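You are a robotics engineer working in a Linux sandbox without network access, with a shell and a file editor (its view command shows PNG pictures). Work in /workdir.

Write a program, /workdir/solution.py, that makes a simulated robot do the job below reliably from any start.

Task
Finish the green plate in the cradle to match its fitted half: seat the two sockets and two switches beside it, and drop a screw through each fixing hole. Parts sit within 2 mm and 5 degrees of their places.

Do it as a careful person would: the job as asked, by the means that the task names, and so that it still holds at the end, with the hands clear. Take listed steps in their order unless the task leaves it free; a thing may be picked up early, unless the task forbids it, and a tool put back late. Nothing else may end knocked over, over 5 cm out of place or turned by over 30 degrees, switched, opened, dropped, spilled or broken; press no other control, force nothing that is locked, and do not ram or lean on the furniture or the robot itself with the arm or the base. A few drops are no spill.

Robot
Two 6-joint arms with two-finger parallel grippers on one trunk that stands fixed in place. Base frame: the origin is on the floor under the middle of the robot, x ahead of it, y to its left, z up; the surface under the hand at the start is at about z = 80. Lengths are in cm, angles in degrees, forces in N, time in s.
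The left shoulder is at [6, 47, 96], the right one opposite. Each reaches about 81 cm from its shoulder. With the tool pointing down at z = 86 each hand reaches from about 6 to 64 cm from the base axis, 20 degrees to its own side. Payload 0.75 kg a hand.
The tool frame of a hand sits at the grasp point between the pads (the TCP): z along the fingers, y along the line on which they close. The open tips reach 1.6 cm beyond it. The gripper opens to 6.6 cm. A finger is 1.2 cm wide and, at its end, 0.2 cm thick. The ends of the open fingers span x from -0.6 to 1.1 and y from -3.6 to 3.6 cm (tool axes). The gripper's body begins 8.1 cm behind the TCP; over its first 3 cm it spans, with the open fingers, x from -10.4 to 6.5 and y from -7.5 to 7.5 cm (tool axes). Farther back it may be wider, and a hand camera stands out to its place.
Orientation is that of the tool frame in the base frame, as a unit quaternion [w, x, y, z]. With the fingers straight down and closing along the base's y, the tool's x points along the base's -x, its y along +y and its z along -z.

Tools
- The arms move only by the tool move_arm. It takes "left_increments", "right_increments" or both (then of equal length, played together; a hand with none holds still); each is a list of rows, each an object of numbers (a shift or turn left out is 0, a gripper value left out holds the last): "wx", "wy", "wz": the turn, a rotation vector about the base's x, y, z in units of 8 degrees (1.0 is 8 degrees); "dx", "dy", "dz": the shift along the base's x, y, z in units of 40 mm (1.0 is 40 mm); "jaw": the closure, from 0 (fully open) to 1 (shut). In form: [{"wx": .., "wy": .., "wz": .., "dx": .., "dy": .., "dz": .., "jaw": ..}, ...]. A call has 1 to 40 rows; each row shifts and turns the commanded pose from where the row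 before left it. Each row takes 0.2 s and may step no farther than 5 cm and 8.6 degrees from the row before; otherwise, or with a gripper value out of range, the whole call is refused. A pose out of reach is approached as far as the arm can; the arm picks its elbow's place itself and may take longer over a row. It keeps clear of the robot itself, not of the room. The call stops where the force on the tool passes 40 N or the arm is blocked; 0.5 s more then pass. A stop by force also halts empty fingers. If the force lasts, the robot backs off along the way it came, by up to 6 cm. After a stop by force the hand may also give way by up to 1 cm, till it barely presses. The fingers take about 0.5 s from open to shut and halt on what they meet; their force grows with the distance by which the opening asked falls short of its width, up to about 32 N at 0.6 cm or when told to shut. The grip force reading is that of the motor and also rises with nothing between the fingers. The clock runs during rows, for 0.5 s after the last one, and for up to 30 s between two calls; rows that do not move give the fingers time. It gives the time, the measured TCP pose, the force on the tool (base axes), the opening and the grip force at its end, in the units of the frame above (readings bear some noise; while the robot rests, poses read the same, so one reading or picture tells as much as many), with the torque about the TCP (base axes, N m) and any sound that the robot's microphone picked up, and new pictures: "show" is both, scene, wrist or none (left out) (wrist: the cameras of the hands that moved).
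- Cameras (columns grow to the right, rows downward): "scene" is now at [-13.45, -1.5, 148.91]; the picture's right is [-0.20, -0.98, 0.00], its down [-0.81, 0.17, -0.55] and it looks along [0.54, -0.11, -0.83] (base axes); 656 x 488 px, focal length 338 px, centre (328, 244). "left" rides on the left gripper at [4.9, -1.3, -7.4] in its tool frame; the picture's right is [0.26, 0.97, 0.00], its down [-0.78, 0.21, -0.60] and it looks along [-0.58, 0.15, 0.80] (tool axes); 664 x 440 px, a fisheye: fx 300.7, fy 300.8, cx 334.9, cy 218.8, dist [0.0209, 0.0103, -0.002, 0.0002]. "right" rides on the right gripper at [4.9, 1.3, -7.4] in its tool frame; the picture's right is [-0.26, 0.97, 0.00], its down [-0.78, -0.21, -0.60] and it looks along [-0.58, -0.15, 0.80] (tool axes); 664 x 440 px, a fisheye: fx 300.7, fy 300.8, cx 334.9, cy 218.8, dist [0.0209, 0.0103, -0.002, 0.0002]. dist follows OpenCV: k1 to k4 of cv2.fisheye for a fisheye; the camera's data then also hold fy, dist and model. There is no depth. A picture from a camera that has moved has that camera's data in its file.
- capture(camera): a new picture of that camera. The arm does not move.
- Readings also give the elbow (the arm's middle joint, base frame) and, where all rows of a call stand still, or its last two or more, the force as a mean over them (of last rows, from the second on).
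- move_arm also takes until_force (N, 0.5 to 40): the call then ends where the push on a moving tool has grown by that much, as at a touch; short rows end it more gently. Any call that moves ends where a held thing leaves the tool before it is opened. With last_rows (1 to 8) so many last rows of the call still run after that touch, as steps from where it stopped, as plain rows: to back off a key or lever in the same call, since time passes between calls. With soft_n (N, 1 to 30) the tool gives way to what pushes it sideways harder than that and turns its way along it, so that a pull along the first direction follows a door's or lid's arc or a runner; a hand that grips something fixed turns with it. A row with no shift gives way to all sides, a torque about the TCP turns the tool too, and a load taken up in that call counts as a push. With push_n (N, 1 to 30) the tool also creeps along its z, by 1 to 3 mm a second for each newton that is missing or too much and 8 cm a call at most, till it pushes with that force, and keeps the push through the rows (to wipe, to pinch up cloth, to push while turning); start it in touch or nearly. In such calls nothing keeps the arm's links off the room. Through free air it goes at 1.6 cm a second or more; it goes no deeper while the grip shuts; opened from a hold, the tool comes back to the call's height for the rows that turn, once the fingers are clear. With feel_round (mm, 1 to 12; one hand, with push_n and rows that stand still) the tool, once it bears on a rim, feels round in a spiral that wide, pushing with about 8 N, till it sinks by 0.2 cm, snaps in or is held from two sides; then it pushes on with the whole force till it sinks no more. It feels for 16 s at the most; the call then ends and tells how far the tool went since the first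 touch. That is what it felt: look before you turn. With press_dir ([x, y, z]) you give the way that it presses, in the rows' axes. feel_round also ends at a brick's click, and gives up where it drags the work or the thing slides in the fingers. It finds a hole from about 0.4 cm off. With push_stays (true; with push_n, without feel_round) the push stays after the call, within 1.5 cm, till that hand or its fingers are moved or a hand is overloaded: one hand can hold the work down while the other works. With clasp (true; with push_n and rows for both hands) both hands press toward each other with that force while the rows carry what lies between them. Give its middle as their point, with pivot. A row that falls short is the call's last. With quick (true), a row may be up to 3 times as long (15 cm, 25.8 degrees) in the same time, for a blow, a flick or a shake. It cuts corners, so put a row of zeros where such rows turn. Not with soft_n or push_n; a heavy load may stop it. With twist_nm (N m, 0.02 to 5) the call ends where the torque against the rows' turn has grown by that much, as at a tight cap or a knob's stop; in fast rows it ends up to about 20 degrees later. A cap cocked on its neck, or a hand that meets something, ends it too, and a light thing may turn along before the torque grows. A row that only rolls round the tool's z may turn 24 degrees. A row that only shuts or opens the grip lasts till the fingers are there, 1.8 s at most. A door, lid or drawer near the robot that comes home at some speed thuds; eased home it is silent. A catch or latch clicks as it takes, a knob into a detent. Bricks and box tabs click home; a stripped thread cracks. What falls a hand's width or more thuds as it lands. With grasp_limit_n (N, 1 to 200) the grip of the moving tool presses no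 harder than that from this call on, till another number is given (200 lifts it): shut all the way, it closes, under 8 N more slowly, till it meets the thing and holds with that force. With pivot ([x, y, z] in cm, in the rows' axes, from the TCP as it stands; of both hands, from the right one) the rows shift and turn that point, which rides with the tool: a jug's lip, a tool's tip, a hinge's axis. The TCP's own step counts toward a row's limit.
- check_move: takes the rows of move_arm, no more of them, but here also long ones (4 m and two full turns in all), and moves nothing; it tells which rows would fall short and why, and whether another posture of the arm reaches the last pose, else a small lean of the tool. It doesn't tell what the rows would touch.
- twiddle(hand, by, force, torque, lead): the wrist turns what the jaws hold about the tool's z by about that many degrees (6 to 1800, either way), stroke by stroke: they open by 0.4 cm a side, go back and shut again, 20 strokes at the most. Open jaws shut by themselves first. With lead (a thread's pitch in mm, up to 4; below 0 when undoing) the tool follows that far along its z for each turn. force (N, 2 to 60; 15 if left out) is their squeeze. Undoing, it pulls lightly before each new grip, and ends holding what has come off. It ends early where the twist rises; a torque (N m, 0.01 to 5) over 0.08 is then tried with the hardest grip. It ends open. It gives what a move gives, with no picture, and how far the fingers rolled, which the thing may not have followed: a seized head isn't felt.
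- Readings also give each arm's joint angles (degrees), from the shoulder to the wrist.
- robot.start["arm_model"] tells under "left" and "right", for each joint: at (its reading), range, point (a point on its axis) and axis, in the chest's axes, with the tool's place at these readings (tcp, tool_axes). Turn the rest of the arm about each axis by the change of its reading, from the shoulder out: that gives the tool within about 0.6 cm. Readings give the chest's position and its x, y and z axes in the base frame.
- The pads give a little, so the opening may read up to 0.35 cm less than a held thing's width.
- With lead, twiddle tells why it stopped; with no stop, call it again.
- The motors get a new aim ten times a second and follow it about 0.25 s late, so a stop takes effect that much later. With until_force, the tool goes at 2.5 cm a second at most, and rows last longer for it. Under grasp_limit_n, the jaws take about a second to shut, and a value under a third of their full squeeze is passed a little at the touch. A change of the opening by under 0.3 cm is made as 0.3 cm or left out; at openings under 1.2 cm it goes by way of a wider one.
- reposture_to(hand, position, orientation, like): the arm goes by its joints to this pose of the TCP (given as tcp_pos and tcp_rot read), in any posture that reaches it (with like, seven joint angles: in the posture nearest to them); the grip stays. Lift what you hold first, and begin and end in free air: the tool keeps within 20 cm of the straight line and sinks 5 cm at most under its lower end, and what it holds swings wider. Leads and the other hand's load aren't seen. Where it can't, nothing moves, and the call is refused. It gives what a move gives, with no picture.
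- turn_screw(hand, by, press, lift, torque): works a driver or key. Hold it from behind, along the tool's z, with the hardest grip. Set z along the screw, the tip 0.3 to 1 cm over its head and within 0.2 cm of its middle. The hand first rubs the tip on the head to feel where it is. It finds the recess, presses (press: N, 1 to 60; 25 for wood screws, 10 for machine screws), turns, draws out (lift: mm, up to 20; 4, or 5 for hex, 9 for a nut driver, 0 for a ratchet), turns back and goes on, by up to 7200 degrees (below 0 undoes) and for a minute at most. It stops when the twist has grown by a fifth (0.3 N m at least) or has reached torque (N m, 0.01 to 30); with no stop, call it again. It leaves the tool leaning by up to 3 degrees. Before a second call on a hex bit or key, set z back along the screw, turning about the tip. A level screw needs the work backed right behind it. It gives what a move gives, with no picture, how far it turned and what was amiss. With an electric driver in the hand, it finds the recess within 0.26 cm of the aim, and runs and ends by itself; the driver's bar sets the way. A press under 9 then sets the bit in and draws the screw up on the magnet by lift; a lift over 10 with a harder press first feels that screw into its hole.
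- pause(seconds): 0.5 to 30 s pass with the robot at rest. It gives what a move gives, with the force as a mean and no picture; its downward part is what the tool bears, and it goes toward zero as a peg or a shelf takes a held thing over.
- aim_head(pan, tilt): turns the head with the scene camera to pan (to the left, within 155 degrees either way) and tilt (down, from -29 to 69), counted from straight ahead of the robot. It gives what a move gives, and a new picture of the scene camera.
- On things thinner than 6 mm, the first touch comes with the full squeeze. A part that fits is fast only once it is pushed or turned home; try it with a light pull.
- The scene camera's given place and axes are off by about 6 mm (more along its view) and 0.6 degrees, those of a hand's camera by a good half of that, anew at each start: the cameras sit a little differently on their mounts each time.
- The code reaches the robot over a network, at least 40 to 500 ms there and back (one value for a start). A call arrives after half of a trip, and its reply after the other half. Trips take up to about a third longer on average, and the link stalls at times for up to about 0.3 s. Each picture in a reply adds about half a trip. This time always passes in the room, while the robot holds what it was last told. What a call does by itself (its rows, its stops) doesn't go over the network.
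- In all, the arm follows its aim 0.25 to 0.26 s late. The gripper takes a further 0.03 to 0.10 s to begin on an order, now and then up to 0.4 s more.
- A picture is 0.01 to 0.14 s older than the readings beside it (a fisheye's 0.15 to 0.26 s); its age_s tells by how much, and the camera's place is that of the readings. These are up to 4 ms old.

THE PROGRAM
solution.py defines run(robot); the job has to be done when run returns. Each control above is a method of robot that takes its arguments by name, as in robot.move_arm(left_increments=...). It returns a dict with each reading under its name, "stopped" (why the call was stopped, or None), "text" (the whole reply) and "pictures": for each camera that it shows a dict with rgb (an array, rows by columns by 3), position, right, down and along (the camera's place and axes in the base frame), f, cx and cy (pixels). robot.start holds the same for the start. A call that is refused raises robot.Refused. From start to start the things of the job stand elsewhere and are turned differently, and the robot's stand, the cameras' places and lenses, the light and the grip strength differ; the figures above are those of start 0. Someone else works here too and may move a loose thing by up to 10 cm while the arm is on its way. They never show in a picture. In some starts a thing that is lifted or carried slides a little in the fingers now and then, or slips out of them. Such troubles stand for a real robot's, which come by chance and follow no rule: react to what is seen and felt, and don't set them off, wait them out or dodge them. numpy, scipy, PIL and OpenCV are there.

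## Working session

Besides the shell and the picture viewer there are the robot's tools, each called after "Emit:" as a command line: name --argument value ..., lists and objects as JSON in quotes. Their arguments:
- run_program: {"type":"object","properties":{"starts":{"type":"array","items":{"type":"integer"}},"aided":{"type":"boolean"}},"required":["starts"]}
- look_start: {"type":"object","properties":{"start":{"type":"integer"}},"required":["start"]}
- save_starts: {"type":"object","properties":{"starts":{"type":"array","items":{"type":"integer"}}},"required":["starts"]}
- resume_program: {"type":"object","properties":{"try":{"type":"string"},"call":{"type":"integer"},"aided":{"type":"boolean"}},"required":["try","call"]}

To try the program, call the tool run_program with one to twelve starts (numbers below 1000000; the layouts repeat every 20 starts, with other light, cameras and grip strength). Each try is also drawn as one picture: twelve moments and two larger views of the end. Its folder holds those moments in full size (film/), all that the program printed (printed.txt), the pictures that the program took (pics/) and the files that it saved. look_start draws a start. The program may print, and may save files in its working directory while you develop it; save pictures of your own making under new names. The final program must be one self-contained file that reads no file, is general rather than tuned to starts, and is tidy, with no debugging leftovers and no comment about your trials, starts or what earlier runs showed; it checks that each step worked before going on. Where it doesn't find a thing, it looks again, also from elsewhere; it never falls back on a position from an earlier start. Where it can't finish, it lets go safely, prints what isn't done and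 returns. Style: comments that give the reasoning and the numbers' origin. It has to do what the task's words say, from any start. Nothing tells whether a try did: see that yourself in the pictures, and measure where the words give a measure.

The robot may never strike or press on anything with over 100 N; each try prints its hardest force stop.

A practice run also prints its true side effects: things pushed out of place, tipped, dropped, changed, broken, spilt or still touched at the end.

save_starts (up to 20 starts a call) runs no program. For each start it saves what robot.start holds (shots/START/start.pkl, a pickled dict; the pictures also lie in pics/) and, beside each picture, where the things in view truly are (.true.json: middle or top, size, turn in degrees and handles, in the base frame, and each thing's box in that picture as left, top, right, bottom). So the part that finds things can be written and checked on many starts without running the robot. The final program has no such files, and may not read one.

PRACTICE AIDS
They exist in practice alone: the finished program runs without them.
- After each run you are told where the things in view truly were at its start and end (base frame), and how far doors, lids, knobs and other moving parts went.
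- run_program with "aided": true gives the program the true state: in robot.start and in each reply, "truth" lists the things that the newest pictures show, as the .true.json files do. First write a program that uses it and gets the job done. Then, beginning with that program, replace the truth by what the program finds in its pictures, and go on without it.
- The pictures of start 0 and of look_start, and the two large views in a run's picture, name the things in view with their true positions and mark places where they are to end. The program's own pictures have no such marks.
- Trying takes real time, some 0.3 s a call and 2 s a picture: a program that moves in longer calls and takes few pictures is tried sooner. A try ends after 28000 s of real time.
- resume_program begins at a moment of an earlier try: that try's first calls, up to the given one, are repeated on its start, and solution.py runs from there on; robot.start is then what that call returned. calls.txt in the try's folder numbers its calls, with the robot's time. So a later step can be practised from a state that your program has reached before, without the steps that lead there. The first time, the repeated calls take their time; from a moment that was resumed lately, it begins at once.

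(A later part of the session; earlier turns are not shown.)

View /workdir/m1.png

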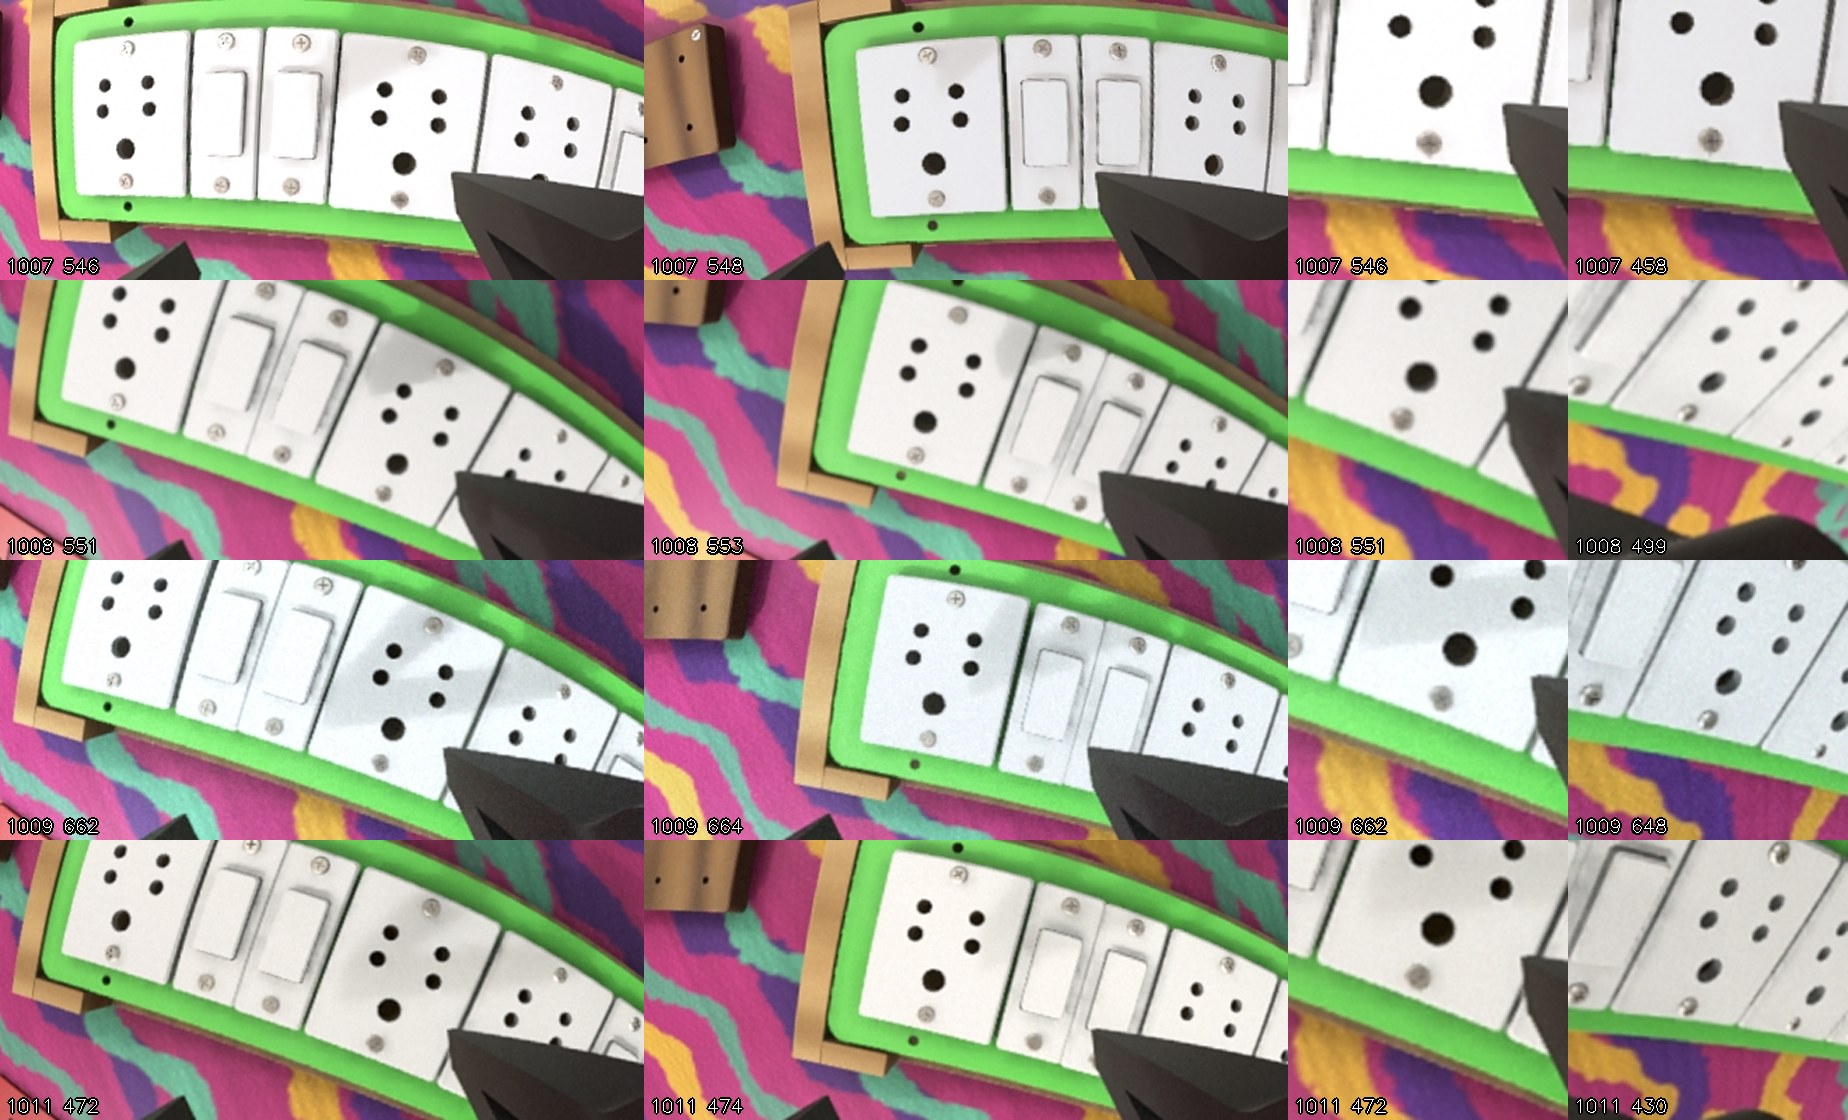

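View /workdir/m2.png

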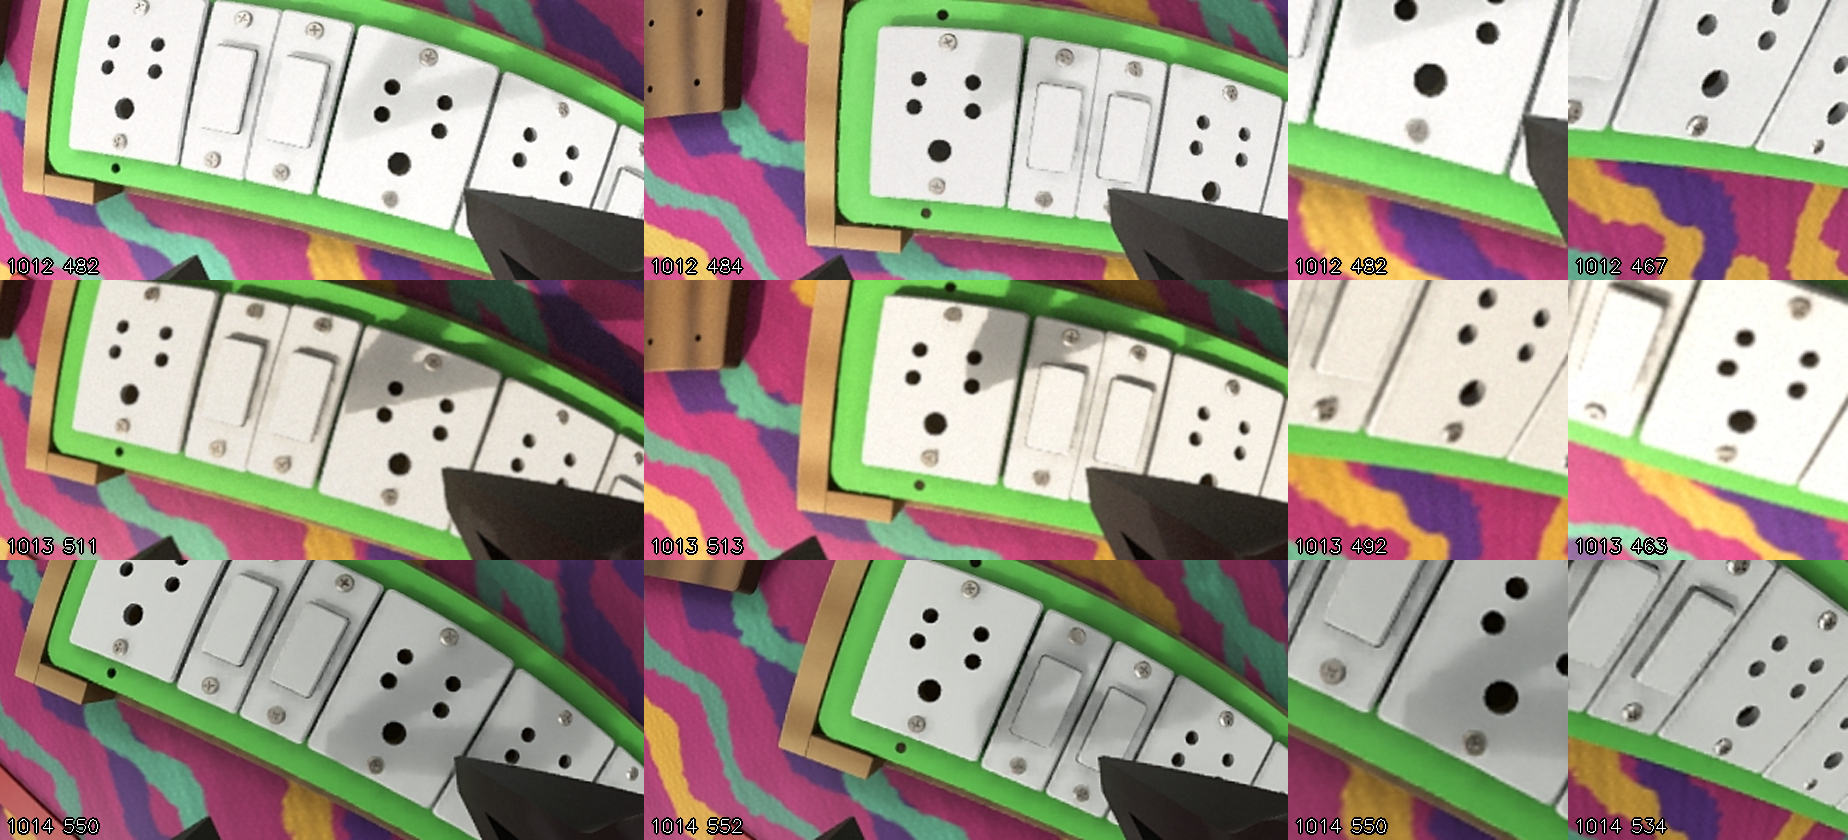

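Emit:
run_program --starts '[1001,1002,1003,1015,1016,1017,1018,1019]'

```text
start 1001: the program ran to its end; ended at 1281 s after 500 calls; force stops 0; side effects: none; picture: runs/056_start1001/film.png
truly, at the start (base frame, cm): six amp socket middle [55.8, 3.3, 81.0], turned -116.0 degrees; fixing screw middle [31.6, -38.4, 80.8], turned 172.0 degrees; fixing screw middle [29.1, -42.0, 80.9], turned 72.0 degrees; piano switch middle [24.7, 18.3, 81.2], turned -94.0 degrees; fixing screw middle [23.7, -46.0, 80.9], turned 114.0 degrees; fixing screw middle [29.2, -36.5, 80.9], turned -85.0 degrees; piano switch middle [39.9, 10.5, 81.2], turned 72.0 degrees; six amp socket middle [27.3, 8.7, 81.0], turned 172.0 degrees; half-fitted plate middle [37.8, -15.0, 82.4], turned -90.0 degrees; cover plate middle [56.8, -33.4, 80.1], turned 164.0 degrees; upturned back box middle [75.1, -2.7, 82.3], turned -143.0 degrees
truly, at the end (base frame, cm): six amp socket middle [37.9, -26.6, 82.3], turned -90.0 degrees; fixing screw middle [35.5, -26.6, 82.6], turned -118.0 degrees; fixing screw middle [35.5, -20.8, 82.6], turned 131.0 degrees; piano switch middle [37.8, -23.1, 82.5], turned -89.0 degrees; fixing screw middle [35.5, -23.1, 82.6], turned 149.0 degrees; piano switch middle [37.8, -20.8, 82.5], turned -90.0 degrees; fixing screw middle [40.1, -20.8, 82.6], turned -61.0 degrees; fixing screw middle [35.5, -17.4, 82.6], turned -74.0 degrees; six amp socket middle [37.8, -17.3, 82.3], turned -90.0 degrees; fixing screw middle [40.1, -17.3, 82.6], turned -59.0 degrees; cover plate middle [56.8, -33.4, 80.1], turned 164.0 degrees; half-fitted plate middle [37.8, -15.0, 82.4], turned -90.0 degrees; cover plate middle [73.5, -38.2, 84.7],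 turned -127.0 degrees
truly, parts that move: fan regulator knob turns from 0 (shut) to 240 (open) degrees: 0 at the start, 0 to 0 on the way, 0 at the end; red fan regulator board second rocker turns from -8 (shut) to 8 (open) degrees: -8 at the start, -8 to -8 on the way, -8 at the end; red fan regulator board first rocker turns from -8 (shut) to 8 (open) degrees: -8 at the start, -8 to -8 on the way, -8 at the end
Trying again: the right hand has met something.
Trying again: the right hand has met something.
All four parts are seated, with a screw in each fixing hole.

start 1002: the program ran to its end; ended at 1264 s after 549 calls; force stops 0; side effects: none; picture: runs/056_start1002/film.png
truly, at the start (base frame, cm): six amp socket middle [36.2, 5.6, 81.0], turned -54.0 degrees; fixing screw middle [23.8, -37.0, 80.9], turned 25.0 degrees; piano switch middle [30.9, 20.6, 81.2], turned -67.0 degrees; piano switch middle [34.0, 14.1, 81.2], turned 3.0 degrees; six amp socket middle [26.4, 8.3, 81.0], turned 28.0 degrees; half-fitted plate middle [37.8, -20.0, 82.4], turned -90.0 degrees
truly, at the end (base frame, cm): six amp socket middle [37.7, -31.6, 82.3], turned -89.0 degrees; fixing screw middle [35.4, -28.1, 82.6], turned 103.0 degrees; piano switch middle [37.7, -28.1, 82.5], turned -89.0 degrees; piano switch middle [37.8, -25.8, 82.5], turned -90.0 degrees; fixing screw middle [35.4, -31.6, 82.6], turned -167.0 degrees; fixing screw middle [35.4, -22.3, 82.6], turned -67.0 degrees; six amp socket middle [37.7, -22.3, 82.3], turned -90.0 degrees; fixing screw middle [35.5, -25.8, 82.6], turned 40.0 degrees; cover plate middle [56.8, -38.4, 80.1], turned 164.0 degrees; half-fitted plate middle [37.8, -20.0, 82.4], turned -90.0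 degrees; cover plate middle [73.5, -43.2, 84.7], turned -127.0 degrees
truly, parts that move: fan regulator knob turns from 0 (shut) to 240 (open) degrees: 0 at the start, 0 to 0 on the way, 0 at the end
Trying again: a screw does not go into its hole.
All four parts are seated, with a screw in each fixing hole.

start 1003: the program ran to its end; ended at 921 s after 395 calls; force stops 0; side effects: none; picture: runs/056_start1003/film.png
truly, at the start (base frame, cm): six amp socket middle [65.1, -10.7, 81.0], turned -55.0 degrees; piano switch middle [38.6, 5.7, 81.2], turned 29.0 degrees; piano switch middle [46.7, 9.7, 81.2], turned 167.0 degrees; six amp socket middle [46.6, -1.6, 81.0], turned -100.0 degrees; half-fitted plate middle [47.8, -25.0, 82.4], turned -90.0 degrees
truly, at the end (base frame, cm): six amp socket middle [47.8, -36.7, 82.3], turned -90.0 degrees; piano switch middle [47.8, -30.8, 82.5], turned 90.0 degrees; piano switch middle [47.8, -33.1, 82.5], turned -89.0 degrees; six amp socket middle [47.8, -27.3, 82.3], turned -90.0 degrees; half-fitted plate middle [47.8, -25.0, 82.4], turned -90.0 degrees; cover plate middle [66.8, -43.4, 80.1], turned 164.0 degrees
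truly, parts that move: fan regulator knob turns from 0 (shut) to 240 (open) degrees: 0 at the start, 0 to 0 on the way, 0 at the end; red fan regulator board second rocker turns from -8 (shut) to 8 (open) degrees: -8 at the start, -8 to -8 on the way, -8 at the end; red fan regulator board first rocker turns from -8 (shut) to 8 (open) degrees: -8 at the start, -8 to -8 on the way, -8 at the end; blue switchboard second rocker turns from -8 (shut) to 8 (open) degrees: -8 at the start, -8 to -8 on the way, -8 at the end
All four parts are seated, with a screw in each fixing hole.

start 1015: the program ran to its end; ended at 862 s after 403 calls; force stops 0; side effects: none; picture: runs/056_start1015/film.png
truly, at the start (base frame, cm): six amp socket middle [51.2, -19.2, 81.0], turned -58.0 degrees; fixing screw middle [24.5, -42.5, 80.9], turned 49.0 degrees; fixing screw middle [27.1, -57.6, 80.9], turned -83.0 degrees; piano switch middle [30.8, -0.2, 81.2], turned 100.0 degrees; fixing screw middle [22.3, -55.7, 80.9], turned 163.0 degrees; fixing screw middle [30.4, -66.3, 80.2], turned 16.0 degrees; piano switch middle [57.4, -1.1, 81.2], turned 0.0 degrees; fixing screw middle [29.7, -44.5, 80.9], turned -41.0 degrees; fixing screw middle [36.3, -55.1, 81.7], turned -90.0 degrees; six amp socket middle [28.6, -15.0, 81.0], turned 174.0 degrees; fixing screw middle [36.8, -70.4, 80.9], turned 141.0 degrees; fixing screw middle [29.5, -71.0, 80.9], turned 79.0 degrees; half-fitted plate middle [37.8, -30.0, 82.4], turned -90.0 degrees; cover plate middle [56.8, -48.4, 80.1], turned 164.0 degrees; cover plate middle [73.5, -53.2, 84.7], turned -127.0 degrees; narrow varnished back box middle [73.5, -53.2, 82.3], turned -127.0 degrees
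truly, at the end (base frame, cm): six amp socket middle [37.8, -41.6, 82.3], turned -90.0 degrees; piano switch middle [37.9, -35.9, 82.5], turned 90.0 degrees; piano switch middle [37.8, -38.1, 82.5], turned 90.0 degrees; six amp socket middle [37.8, -32.4, 82.3], turned -90.0 degrees; fixing screw middle [35.5, -32.4, 82.6], turned -156.0 degrees; half-fitted plate middle [37.8, -30.0, 82.4], turned -90.0 degrees; cover plate middle [56.8, -48.4, 80.1], turned 164.0 degrees; cover plate middle [73.5, -53.2, 84.7], turned -127.0 degrees
truly, parts that move: fan regulator knob turns from 0 (shut) to 240 (open) degrees: 0 at the start, 0 to 0 on the way, 0 at the end; red fan regulator board second rocker turns from -8 (shut) to 8 (open) degrees: -8 at the start, -8 to -8 on the way, -8 at the end; red fan regulator board first rocker turns from -8 (shut) to 8 (open) degrees: -8 at the start, -8 to -8 on the way, -8 at the end
All four parts are seated, with a screw in each fixing hole.

start 1016: the program ran to its end; ended at 874 s after 417 calls; force stops 0; side effects: none; picture: runs/056_start1016/film.png
truly, at the start (base frame, cm): six amp socket middle [33.7, 12.9, 81.0], turned 68.0 degrees; fixing screw middle [28.5, -25.0, 80.9], turned 2.0 degrees; fixing screw middle [33.3, -35.1, 81.7], turned -90.0 degrees; piano switch middle [27.5, 19.8, 81.2], turned -109.0 degrees; fixing screw middle [25.6, -39.1, 80.9], turned 81.0 degrees; fixing screw middle [26.7, -47.3, 80.9], turned -38.0 degrees; piano switch middle [44.7, 22.5, 81.2], turned -49.0 degrees; fixing screw middle [43.5, -27.9, 80.9], turned -152.0 degrees; six amp socket middle [26.5, 3.4, 81.0], turned 94.0 degrees; fixing screw middle [44.4, -30.5, 80.9], turned 175.0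 degrees; fixing screw middle [40.1, -29.6, 80.9], turned -134.0 degrees; half-fitted plate middle [37.8, -10.0, 82.4], turned -90.0 degrees; cover plate middle [56.8, -28.4, 80.1], turned 164.0 degrees
truly, at the end (base frame, cm): six amp socket middle [37.8, -21.7, 82.3], turned -89.0 degrees; fixing screw middle [35.5, -15.8, 82.6], turned 34.0 degrees; fixing screw middle [40.1, -12.4, 82.6], turned -35.0 degrees; piano switch middle [37.8, -15.8, 82.5], turned -90.0 degrees; fixing screw middle [40.1, -21.6, 82.6], turned 172.0 degrees; fixing screw middle [40.1, -15.8, 82.6], turned 84.0 degrees; piano switch middle [37.8, -18.1, 82.5], turned -90.0 degrees; fixing screw middle [35.5, -12.3, 82.6], turned -37.0 degrees; fixing screw middle [40.1, -18.1, 82.6], turned 160.0 degrees; six amp socket middle [37.8, -12.3, 82.3], turned -90.0 degrees; fixing screw middle [35.5, -21.7, 82.6], turned -168.0 degrees; fixing screw middle [35.6, -18.1, 82.6], turned -97.0 degrees; cover plate middle [56.8, -28.4, 80.1], turned 164.0 degrees
truly, parts that move: fan regulator knob turns from 0 (shut) to 240 (open) degrees: 0 at the start, 0 to 0 on the way, 0 at the end; red fan regulator board second rocker turns from -8 (shut) to 8 (open) degrees: -8 at the start, -8 to -8 on the way, -8 at the end; red fan regulator board first rocker turns from -8 (shut) to 8 (open) degrees: -8 at the start, -8 to -8 on the way, -8 at the end
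Trying again: the switch is not where it was seen.
All four parts are seated, with a screw in each fixing hole.

start 1017: the program ran to its end; ended at 832 s after 397 calls; force stops 0; side effects: none; picture: runs/056_start1017/film.png
truly, at the start (base frame, cm): six amp socket middle [42.4, 10.3, 81.0], turned -120.0 degrees; fixing screw middle [28.0, -32.9, 80.9], turned -89.0 degrees; fixing screw middle [29.6, -38.0, 80.9], turned -87.0 degrees; piano switch middle [26.8, 6.2, 81.2], turned 113.0 degrees; fixing screw middle [28.8, -42.9, 80.9], turned -42.0 degrees; fixing screw middle [23.0, -41.2, 80.9], turned -136.0 degrees; piano switch middle [59.5, 8.3, 81.2], turned 163.0 degrees; fixing screw middle [46.6, -26.8, 80.9], turned 43.0 degrees; six amp socket middle [26.5, -4.3, 81.0], turned -68.0 degrees; fixing screw middle [45.5, -48.5, 80.9], turned -116.0 degrees; half-fitted plate middle [37.8, -20.0, 82.4], turned -90.0 degrees; cover plate middle [56.8, -38.4, 80.1], turned 164.0 degrees
truly, at the end (base frame, cm): six amp socket middle [37.8, -31.6, 82.3], turned -90.0 degrees; fixing screw middle [35.5, -25.8, 82.6], turned -52.0 degrees; piano switch middle [37.8, -25.8, 82.5], turned -90.0 degrees; fixing screw middle [35.5, -31.6, 82.6], turned 37.0 degrees; fixing screw middle [40.0, -25.8, 82.6], turned -138.0 degrees; piano switch middle [37.8, -28.1, 82.5], turned 90.0 degrees; fixing screw middle [40.0, -22.3, 82.6], turned -48.0 degrees; six amp socket middle [37.8, -22.3, 82.3], turned -90.0 degrees; fixing screw middle [35.5, -28.1, 82.6], turned -79.0 degrees; fixing screw middle [35.5, -22.2, 82.6], turned 72.0 degrees; cover plate middle [56.8, -38.4, 80.1], turned 164.0 degrees; half-fitted plate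 middle [37.8, -20.0, 82.4], turned -90.0 degrees; cover plate middle [73.5, -43.2, 84.7], turned -127.0 degrees
truly, parts that move: fan regulator knob turns from 0 (shut) to 240 (open) degrees: 0 at the start, 0 to 0 on the way, 0 at the end; red fan regulator board second rocker turns from -8 (shut) to 8 (open) degrees: -8 at the start, -8 to -8 on the way, -8 at the end; red fan regulator board first rocker turns from -8 (shut) to 8 (open) degrees: -8 at the start, -8 to -8 on the way, -8 at the end
All four parts are seated, with a screw in each fixing hole.

start 1018: the program ran to its end; ended at 1219 s after 526 calls; force stops 0; side effects: none; picture: runs/056_start1018/film.png
truly, at the start (base frame, cm): six amp socket middle [51.7, 10.0, 81.0], turned -131.0 degrees; fixing screw middle [25.9, -21.8, 80.2], turned 176.0 degrees; piano switch middle [28.1, 23.3, 81.2], turned 45.0 degrees; fixing screw middle [31.1, -33.9, 80.9], turned -99.0 degrees; piano switch middle [40.0, 21.6, 81.2], turned -106.0 degrees; fixing screw middle [43.4, -37.8, 80.9], turned 89.0 degrees; six amp socket middle [35.9, 12.7, 81.0], turned -137.0 degrees; half-fitted plate middle [37.8, -15.0, 82.4], turned -90.0 degrees
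truly, at the end (base frame, cm): six amp socket middle [37.8, -26.6, 82.3], turned -90.0 degrees; fixing screw middle [35.5, -26.6, 82.6], turned 103.0 degrees; piano switch middle [37.8, -20.8, 82.5], turned -90.0 degrees; fixing screw middle [40.1, -17.3, 82.6], turned -73.0 degrees; fixing screw middle [35.5, -20.8, 82.6], turned -95.0 degrees; piano switch middle [37.8, -23.1, 82.5], turned -89.0 degrees; fixing screw middle [35.5, -17.2, 82.6], turned 119.0 degrees; six amp socket middle [37.7, -17.3, 82.3], turned -90.0 degrees; fixing screw middle [35.5, -23.1, 82.6], turned -35.0 degrees; cover plate middle [56.8, -33.4, 80.1], turned 164.0 degrees; half-fitted plate middle [37.8, -15.0, 82.4], turned -90.0 degrees; cover plate middle [73.5, -38.2, 84.7], turned -127.0 degrees
truly, parts that move: fan regulator knob turns from 0 (shut) to 240 (open) degrees: 0 at the start, 0 to 0 on the way, 0 at the end; red fan regulator board second rocker turns from -8 (shut) to 8 (open) degrees: -8 at the start, -8 to -8 on the way, -8 at the end
Trying again: the right arm stopped in row 7 (right hand): the held thing left the tool.
All four parts are seated, with a screw in each fixing hole.

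start 1019: the program ran to its end; ended at 1105 s after 467 calls; force stops 0; side effects: none; picture: runs/056_start1019/film.png
truly, at the start (base frame, cm): six amp socket middle [45.0, 1.0, 81.0], turned -71.0 degrees; fixing screw middle [23.6, -35.9, 80.9], turned -96.0 degrees; fixing screw middle [26.6, -32.2, 80.9], turned 73.0 degrees; piano switch middle [25.2, 11.4, 81.2], turned -63.0 degrees; fixing screw middle [35.7, -55.2, 80.9], turned 132.0 degrees; fixing screw middle [22.4, -42.3, 80.9], turned 7.0 degrees; piano switch middle [59.8, -0.9, 81.2], turned 60.0 degrees; six amp socket middle [29.9, 3.4, 81.0], turned 70.0 degrees; half-fitted plate middle [37.8, -20.0, 82.4], turned -90.0 degrees; cover plate middle [56.8, -38.4, 80.1], turned 164.0 degrees
truly, at the end (base frame, cm): six amp socket middle [37.9, -31.6, 82.3], turned -91.0 degrees; fixing screw middle [35.6, -31.6, 82.6], turned 38.0 degrees; piano switch middle [37.8, -25.9, 82.5], turned 91.0 degrees; fixing screw middle [35.6, -28.2, 82.6], turned -153.0 degrees; piano switch middle [37.8, -28.1, 82.5], turned 91.0 degrees; fixing screw middle [35.5, -25.9, 82.6], turned -42.0 degrees; six amp socket middle [37.8, -22.4, 82.3], turned -90.0 degrees; fixing screw middle [35.5, -22.4, 82.6], turned -31.0 degrees; cover plate middle [56.8, -38.4, 80.1], turned 164.0 degrees; half-fitted plate middle [37.8, -20.0, 82.4], turned -90.0 degrees; cover plate middle [73.5, -43.2, 84.7], turned -127.0 degrees
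truly, parts that move: red fan regulator board second rocker turns from -8 (shut) to 8 (open) degrees: -8 at the start, -8 to -8 on the way, -8 at the end; fan regulator knob turns from 0 (shut) to 240 (open) degrees: 0 at the start, 0 to 0 on the way, 0 at the end; red fan regulator board first rocker turns from -8 (shut) to 8 (open) degrees: -8 at the start, -8 to -8 on the way, -8 at the end; blue switchboard second rocker turns from -8 (shut) to 8 (open) degrees: -8 at the start, -8 to -8 on the way, -8 at the end; blue switchboard first rocker turns from -8 (shut) to 8 (open) degrees: -8 at the start, -8 to -8 on the way, -8 at the end
Trying again: the right arm stopped in row 6 (right hand): the held thing left the tool.
All four parts are seated, with a screw in each fixing hole.
```

```bash
cd /workdir && md5sum solution.py && python3 endv.py runs/056_start1001:37.8,-15 runs/056_start1002:37.8,-20 runs/056_start1003:47.8,-25 runs/056_start1015:37.8,-30 && cp m.png m1.png && python3 endv.py runs/056_start1016:37.8,-10 runs/056_start1017:37.8,-20 runs/056_start1018:37.8,-15 runs/056_start1019:37.8,-20 && cp m.png m2.png && echo ok; grep -n "has met something" -B22 -A6 src/h_arm.py
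```

```text
7e892ceaba48ed16f3d7610f82cbc522  solution.py
ok
203-                if q is None:
204-                    raise Trouble(f"out of the {self.side} arm's reach")
205-                postures.append(q)
206-            start = goal
207-        return postures
208-
209-    def line(self, *goals, pace=1.5, free=True):
210-        self.glide(self.straight(goals, self.q), pace, free)
211-
212-    def settle(self, goal, tolerance, back, tries=6):
213-        """Goes to a pose till the fingertips are within the tolerance (hand axes) of it. A joint
214-        that has stopped does not start again by a hair, so every second try backs off first.
215-        In free air the upward force reads under 4 N; what a blocked arm has learnt is void."""
216-        lag = copy.copy(self.lag)
217-        for k in range(tries):
218-            self.line(*[shifted(goal, back)] * (k > 0 and k % 2 == 0), goal, pace=1.0)
219-            error = apply(inv(goal), self.hand[:3, 3])
220-            print("   settle", k, error.round(2), self.force[2])  #DEV
221-            if (np.abs(error) < tolerance).all():
222-                return
223-            if self.force[2] > 7 and self.hand[2, 3] - goal[2, 3] > 0.25:
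224-                self.lag = lag
225:                raise Trouble(f"the {self.side} hand has met something")
226-
227-    def travel(self, goal, floor):
228-        """Goes to a pose: up till the fingertips are at the floor height, across by the
229-        joints with the gripper's body over that height too, and down."""
230-        end = self.posture(goal)
231-        if end is None:
```

View /workdir/m1.png

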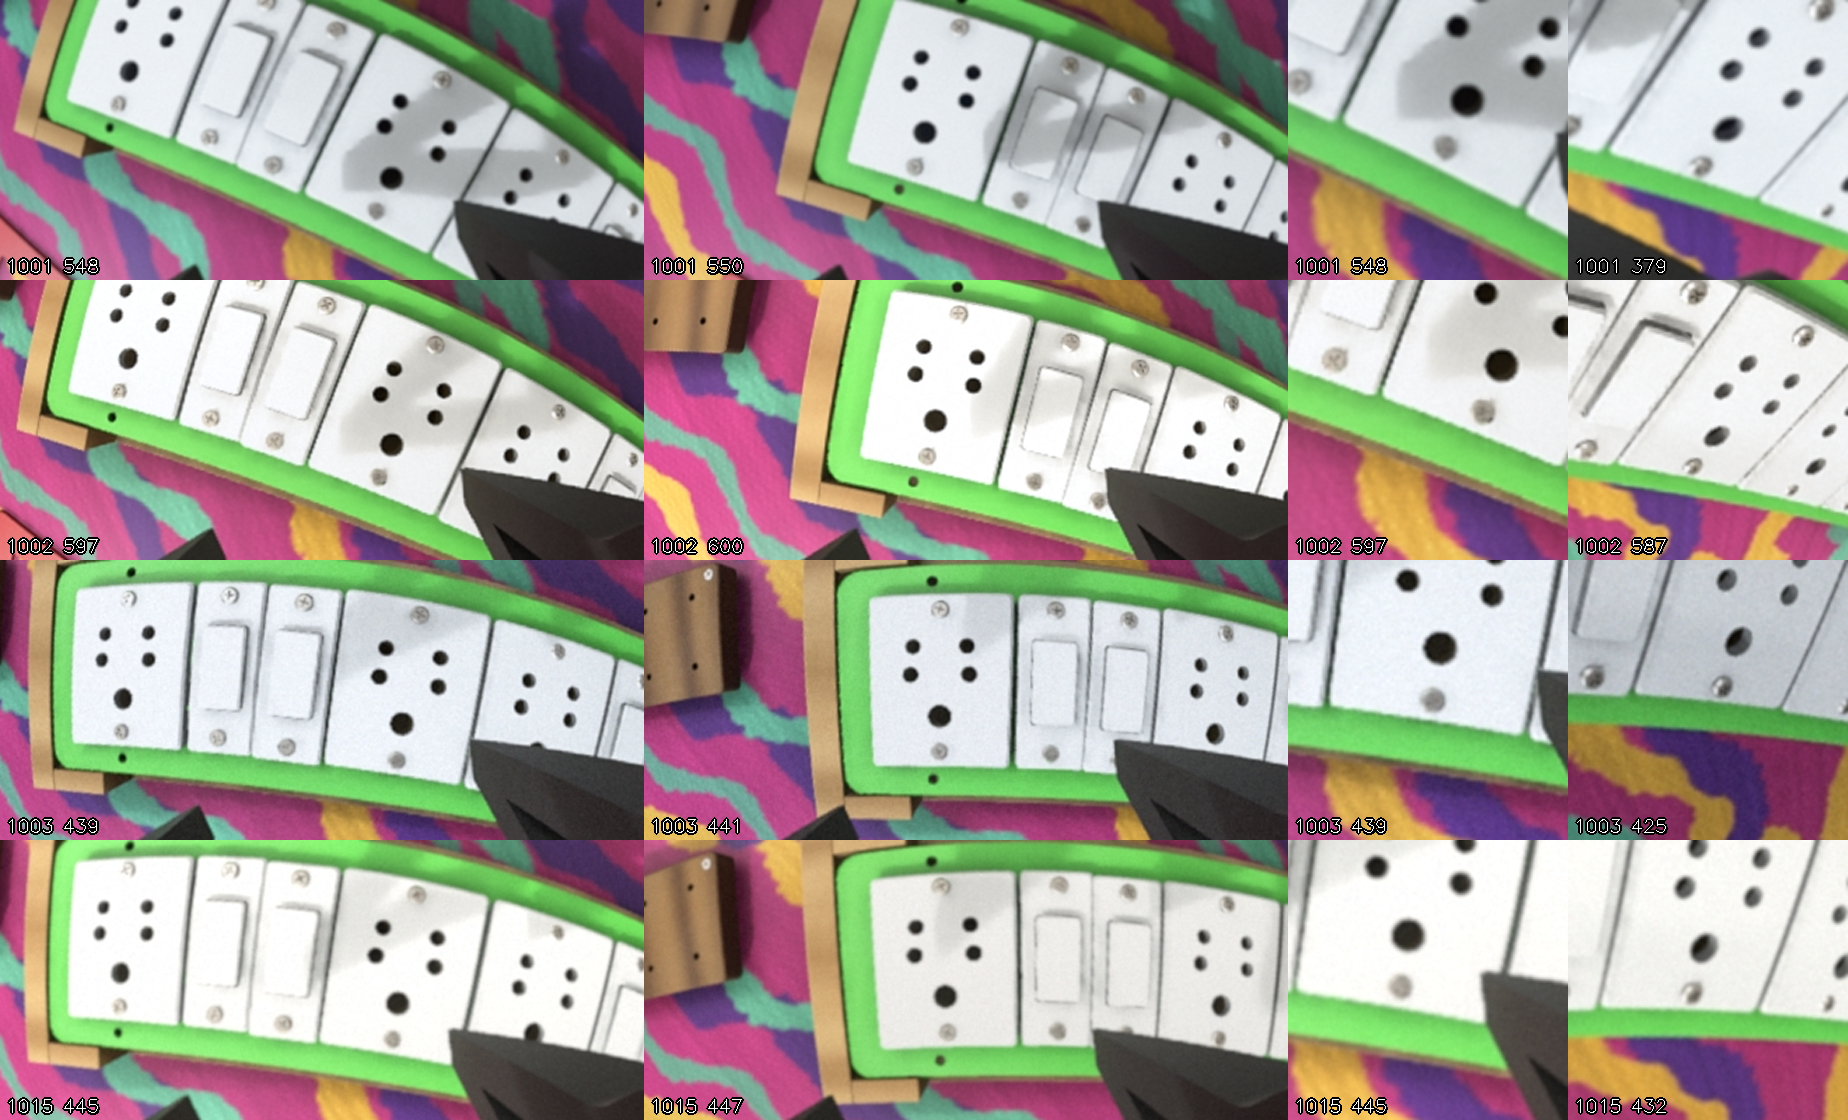

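View /workdir/m2.png

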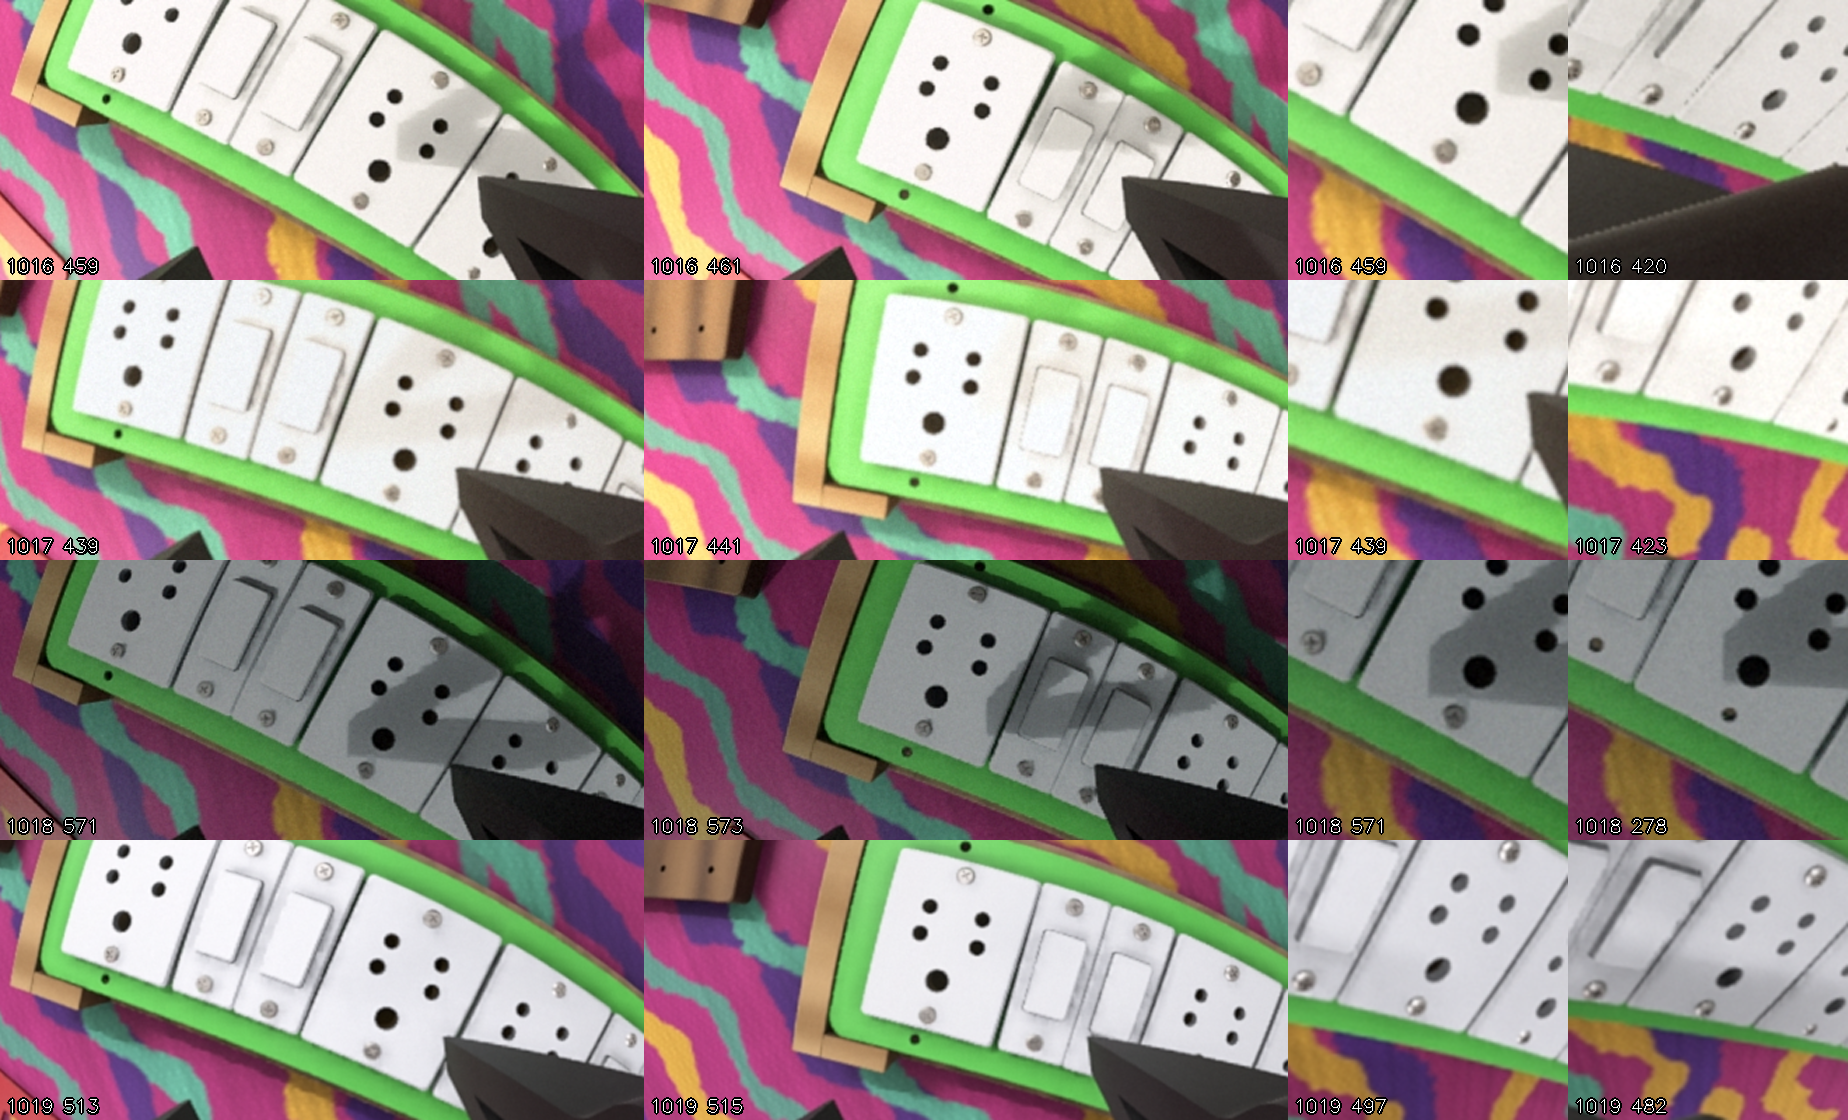

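View /workdir/runs/056_start1001/film.png

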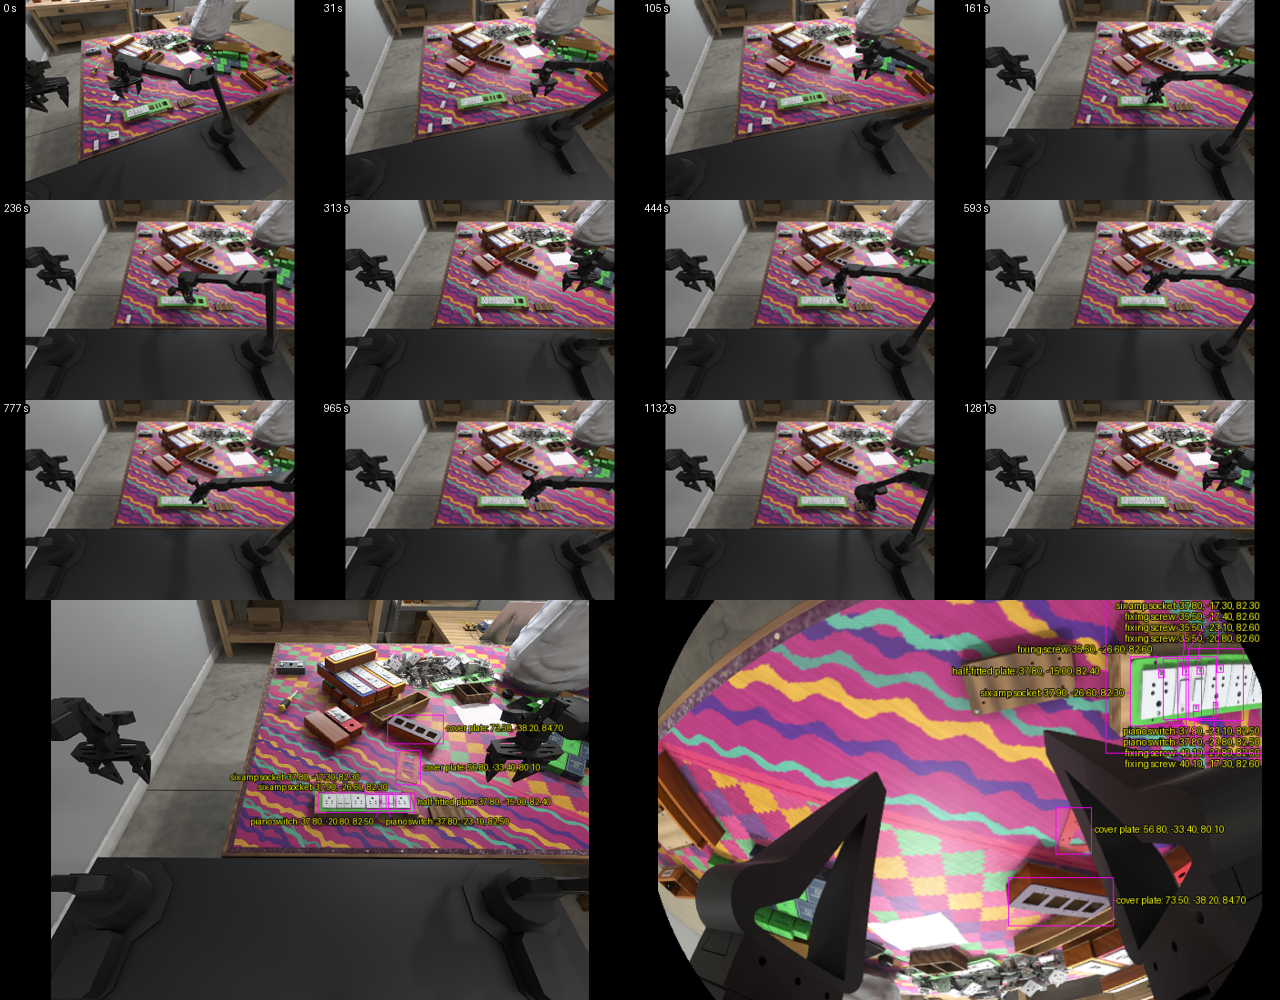

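```bash
cd /workdir && cp solution.py st/final_056.py && python3 mk.py dev/rec.py dev/t_full.py && head -20 src/a_head.py && cat mk.py
```

```text
import copy
import itertools
from functools import cached_property

import cv2
import numpy as np
from scipy.spatial.transform import Rotation

# Lengths are in cm. A pose is a 4 x 4 matrix. "World" is the base frame as the
# cameras see it; the arms' readings lie up to 1 cm and 6 degrees off it.
TABLE = 80.0
X, Y, Z = np.eye(3)
# builds solution.py from src/ plus optional dev tails; with none, the DEV lines are stripped
import glob,sys
s=''.join(open(f).read() for f in sorted(glob.glob('src/*.py')))
if len(sys.argv)==1: s=''.join(l for l in s.splitlines(True) if '#DEV' not in l)
for f in sys.argv[1:]: s+='\n\n'+open(f).read()
open('solution.py','w').write(s)
compile(s,'s','exec')
```

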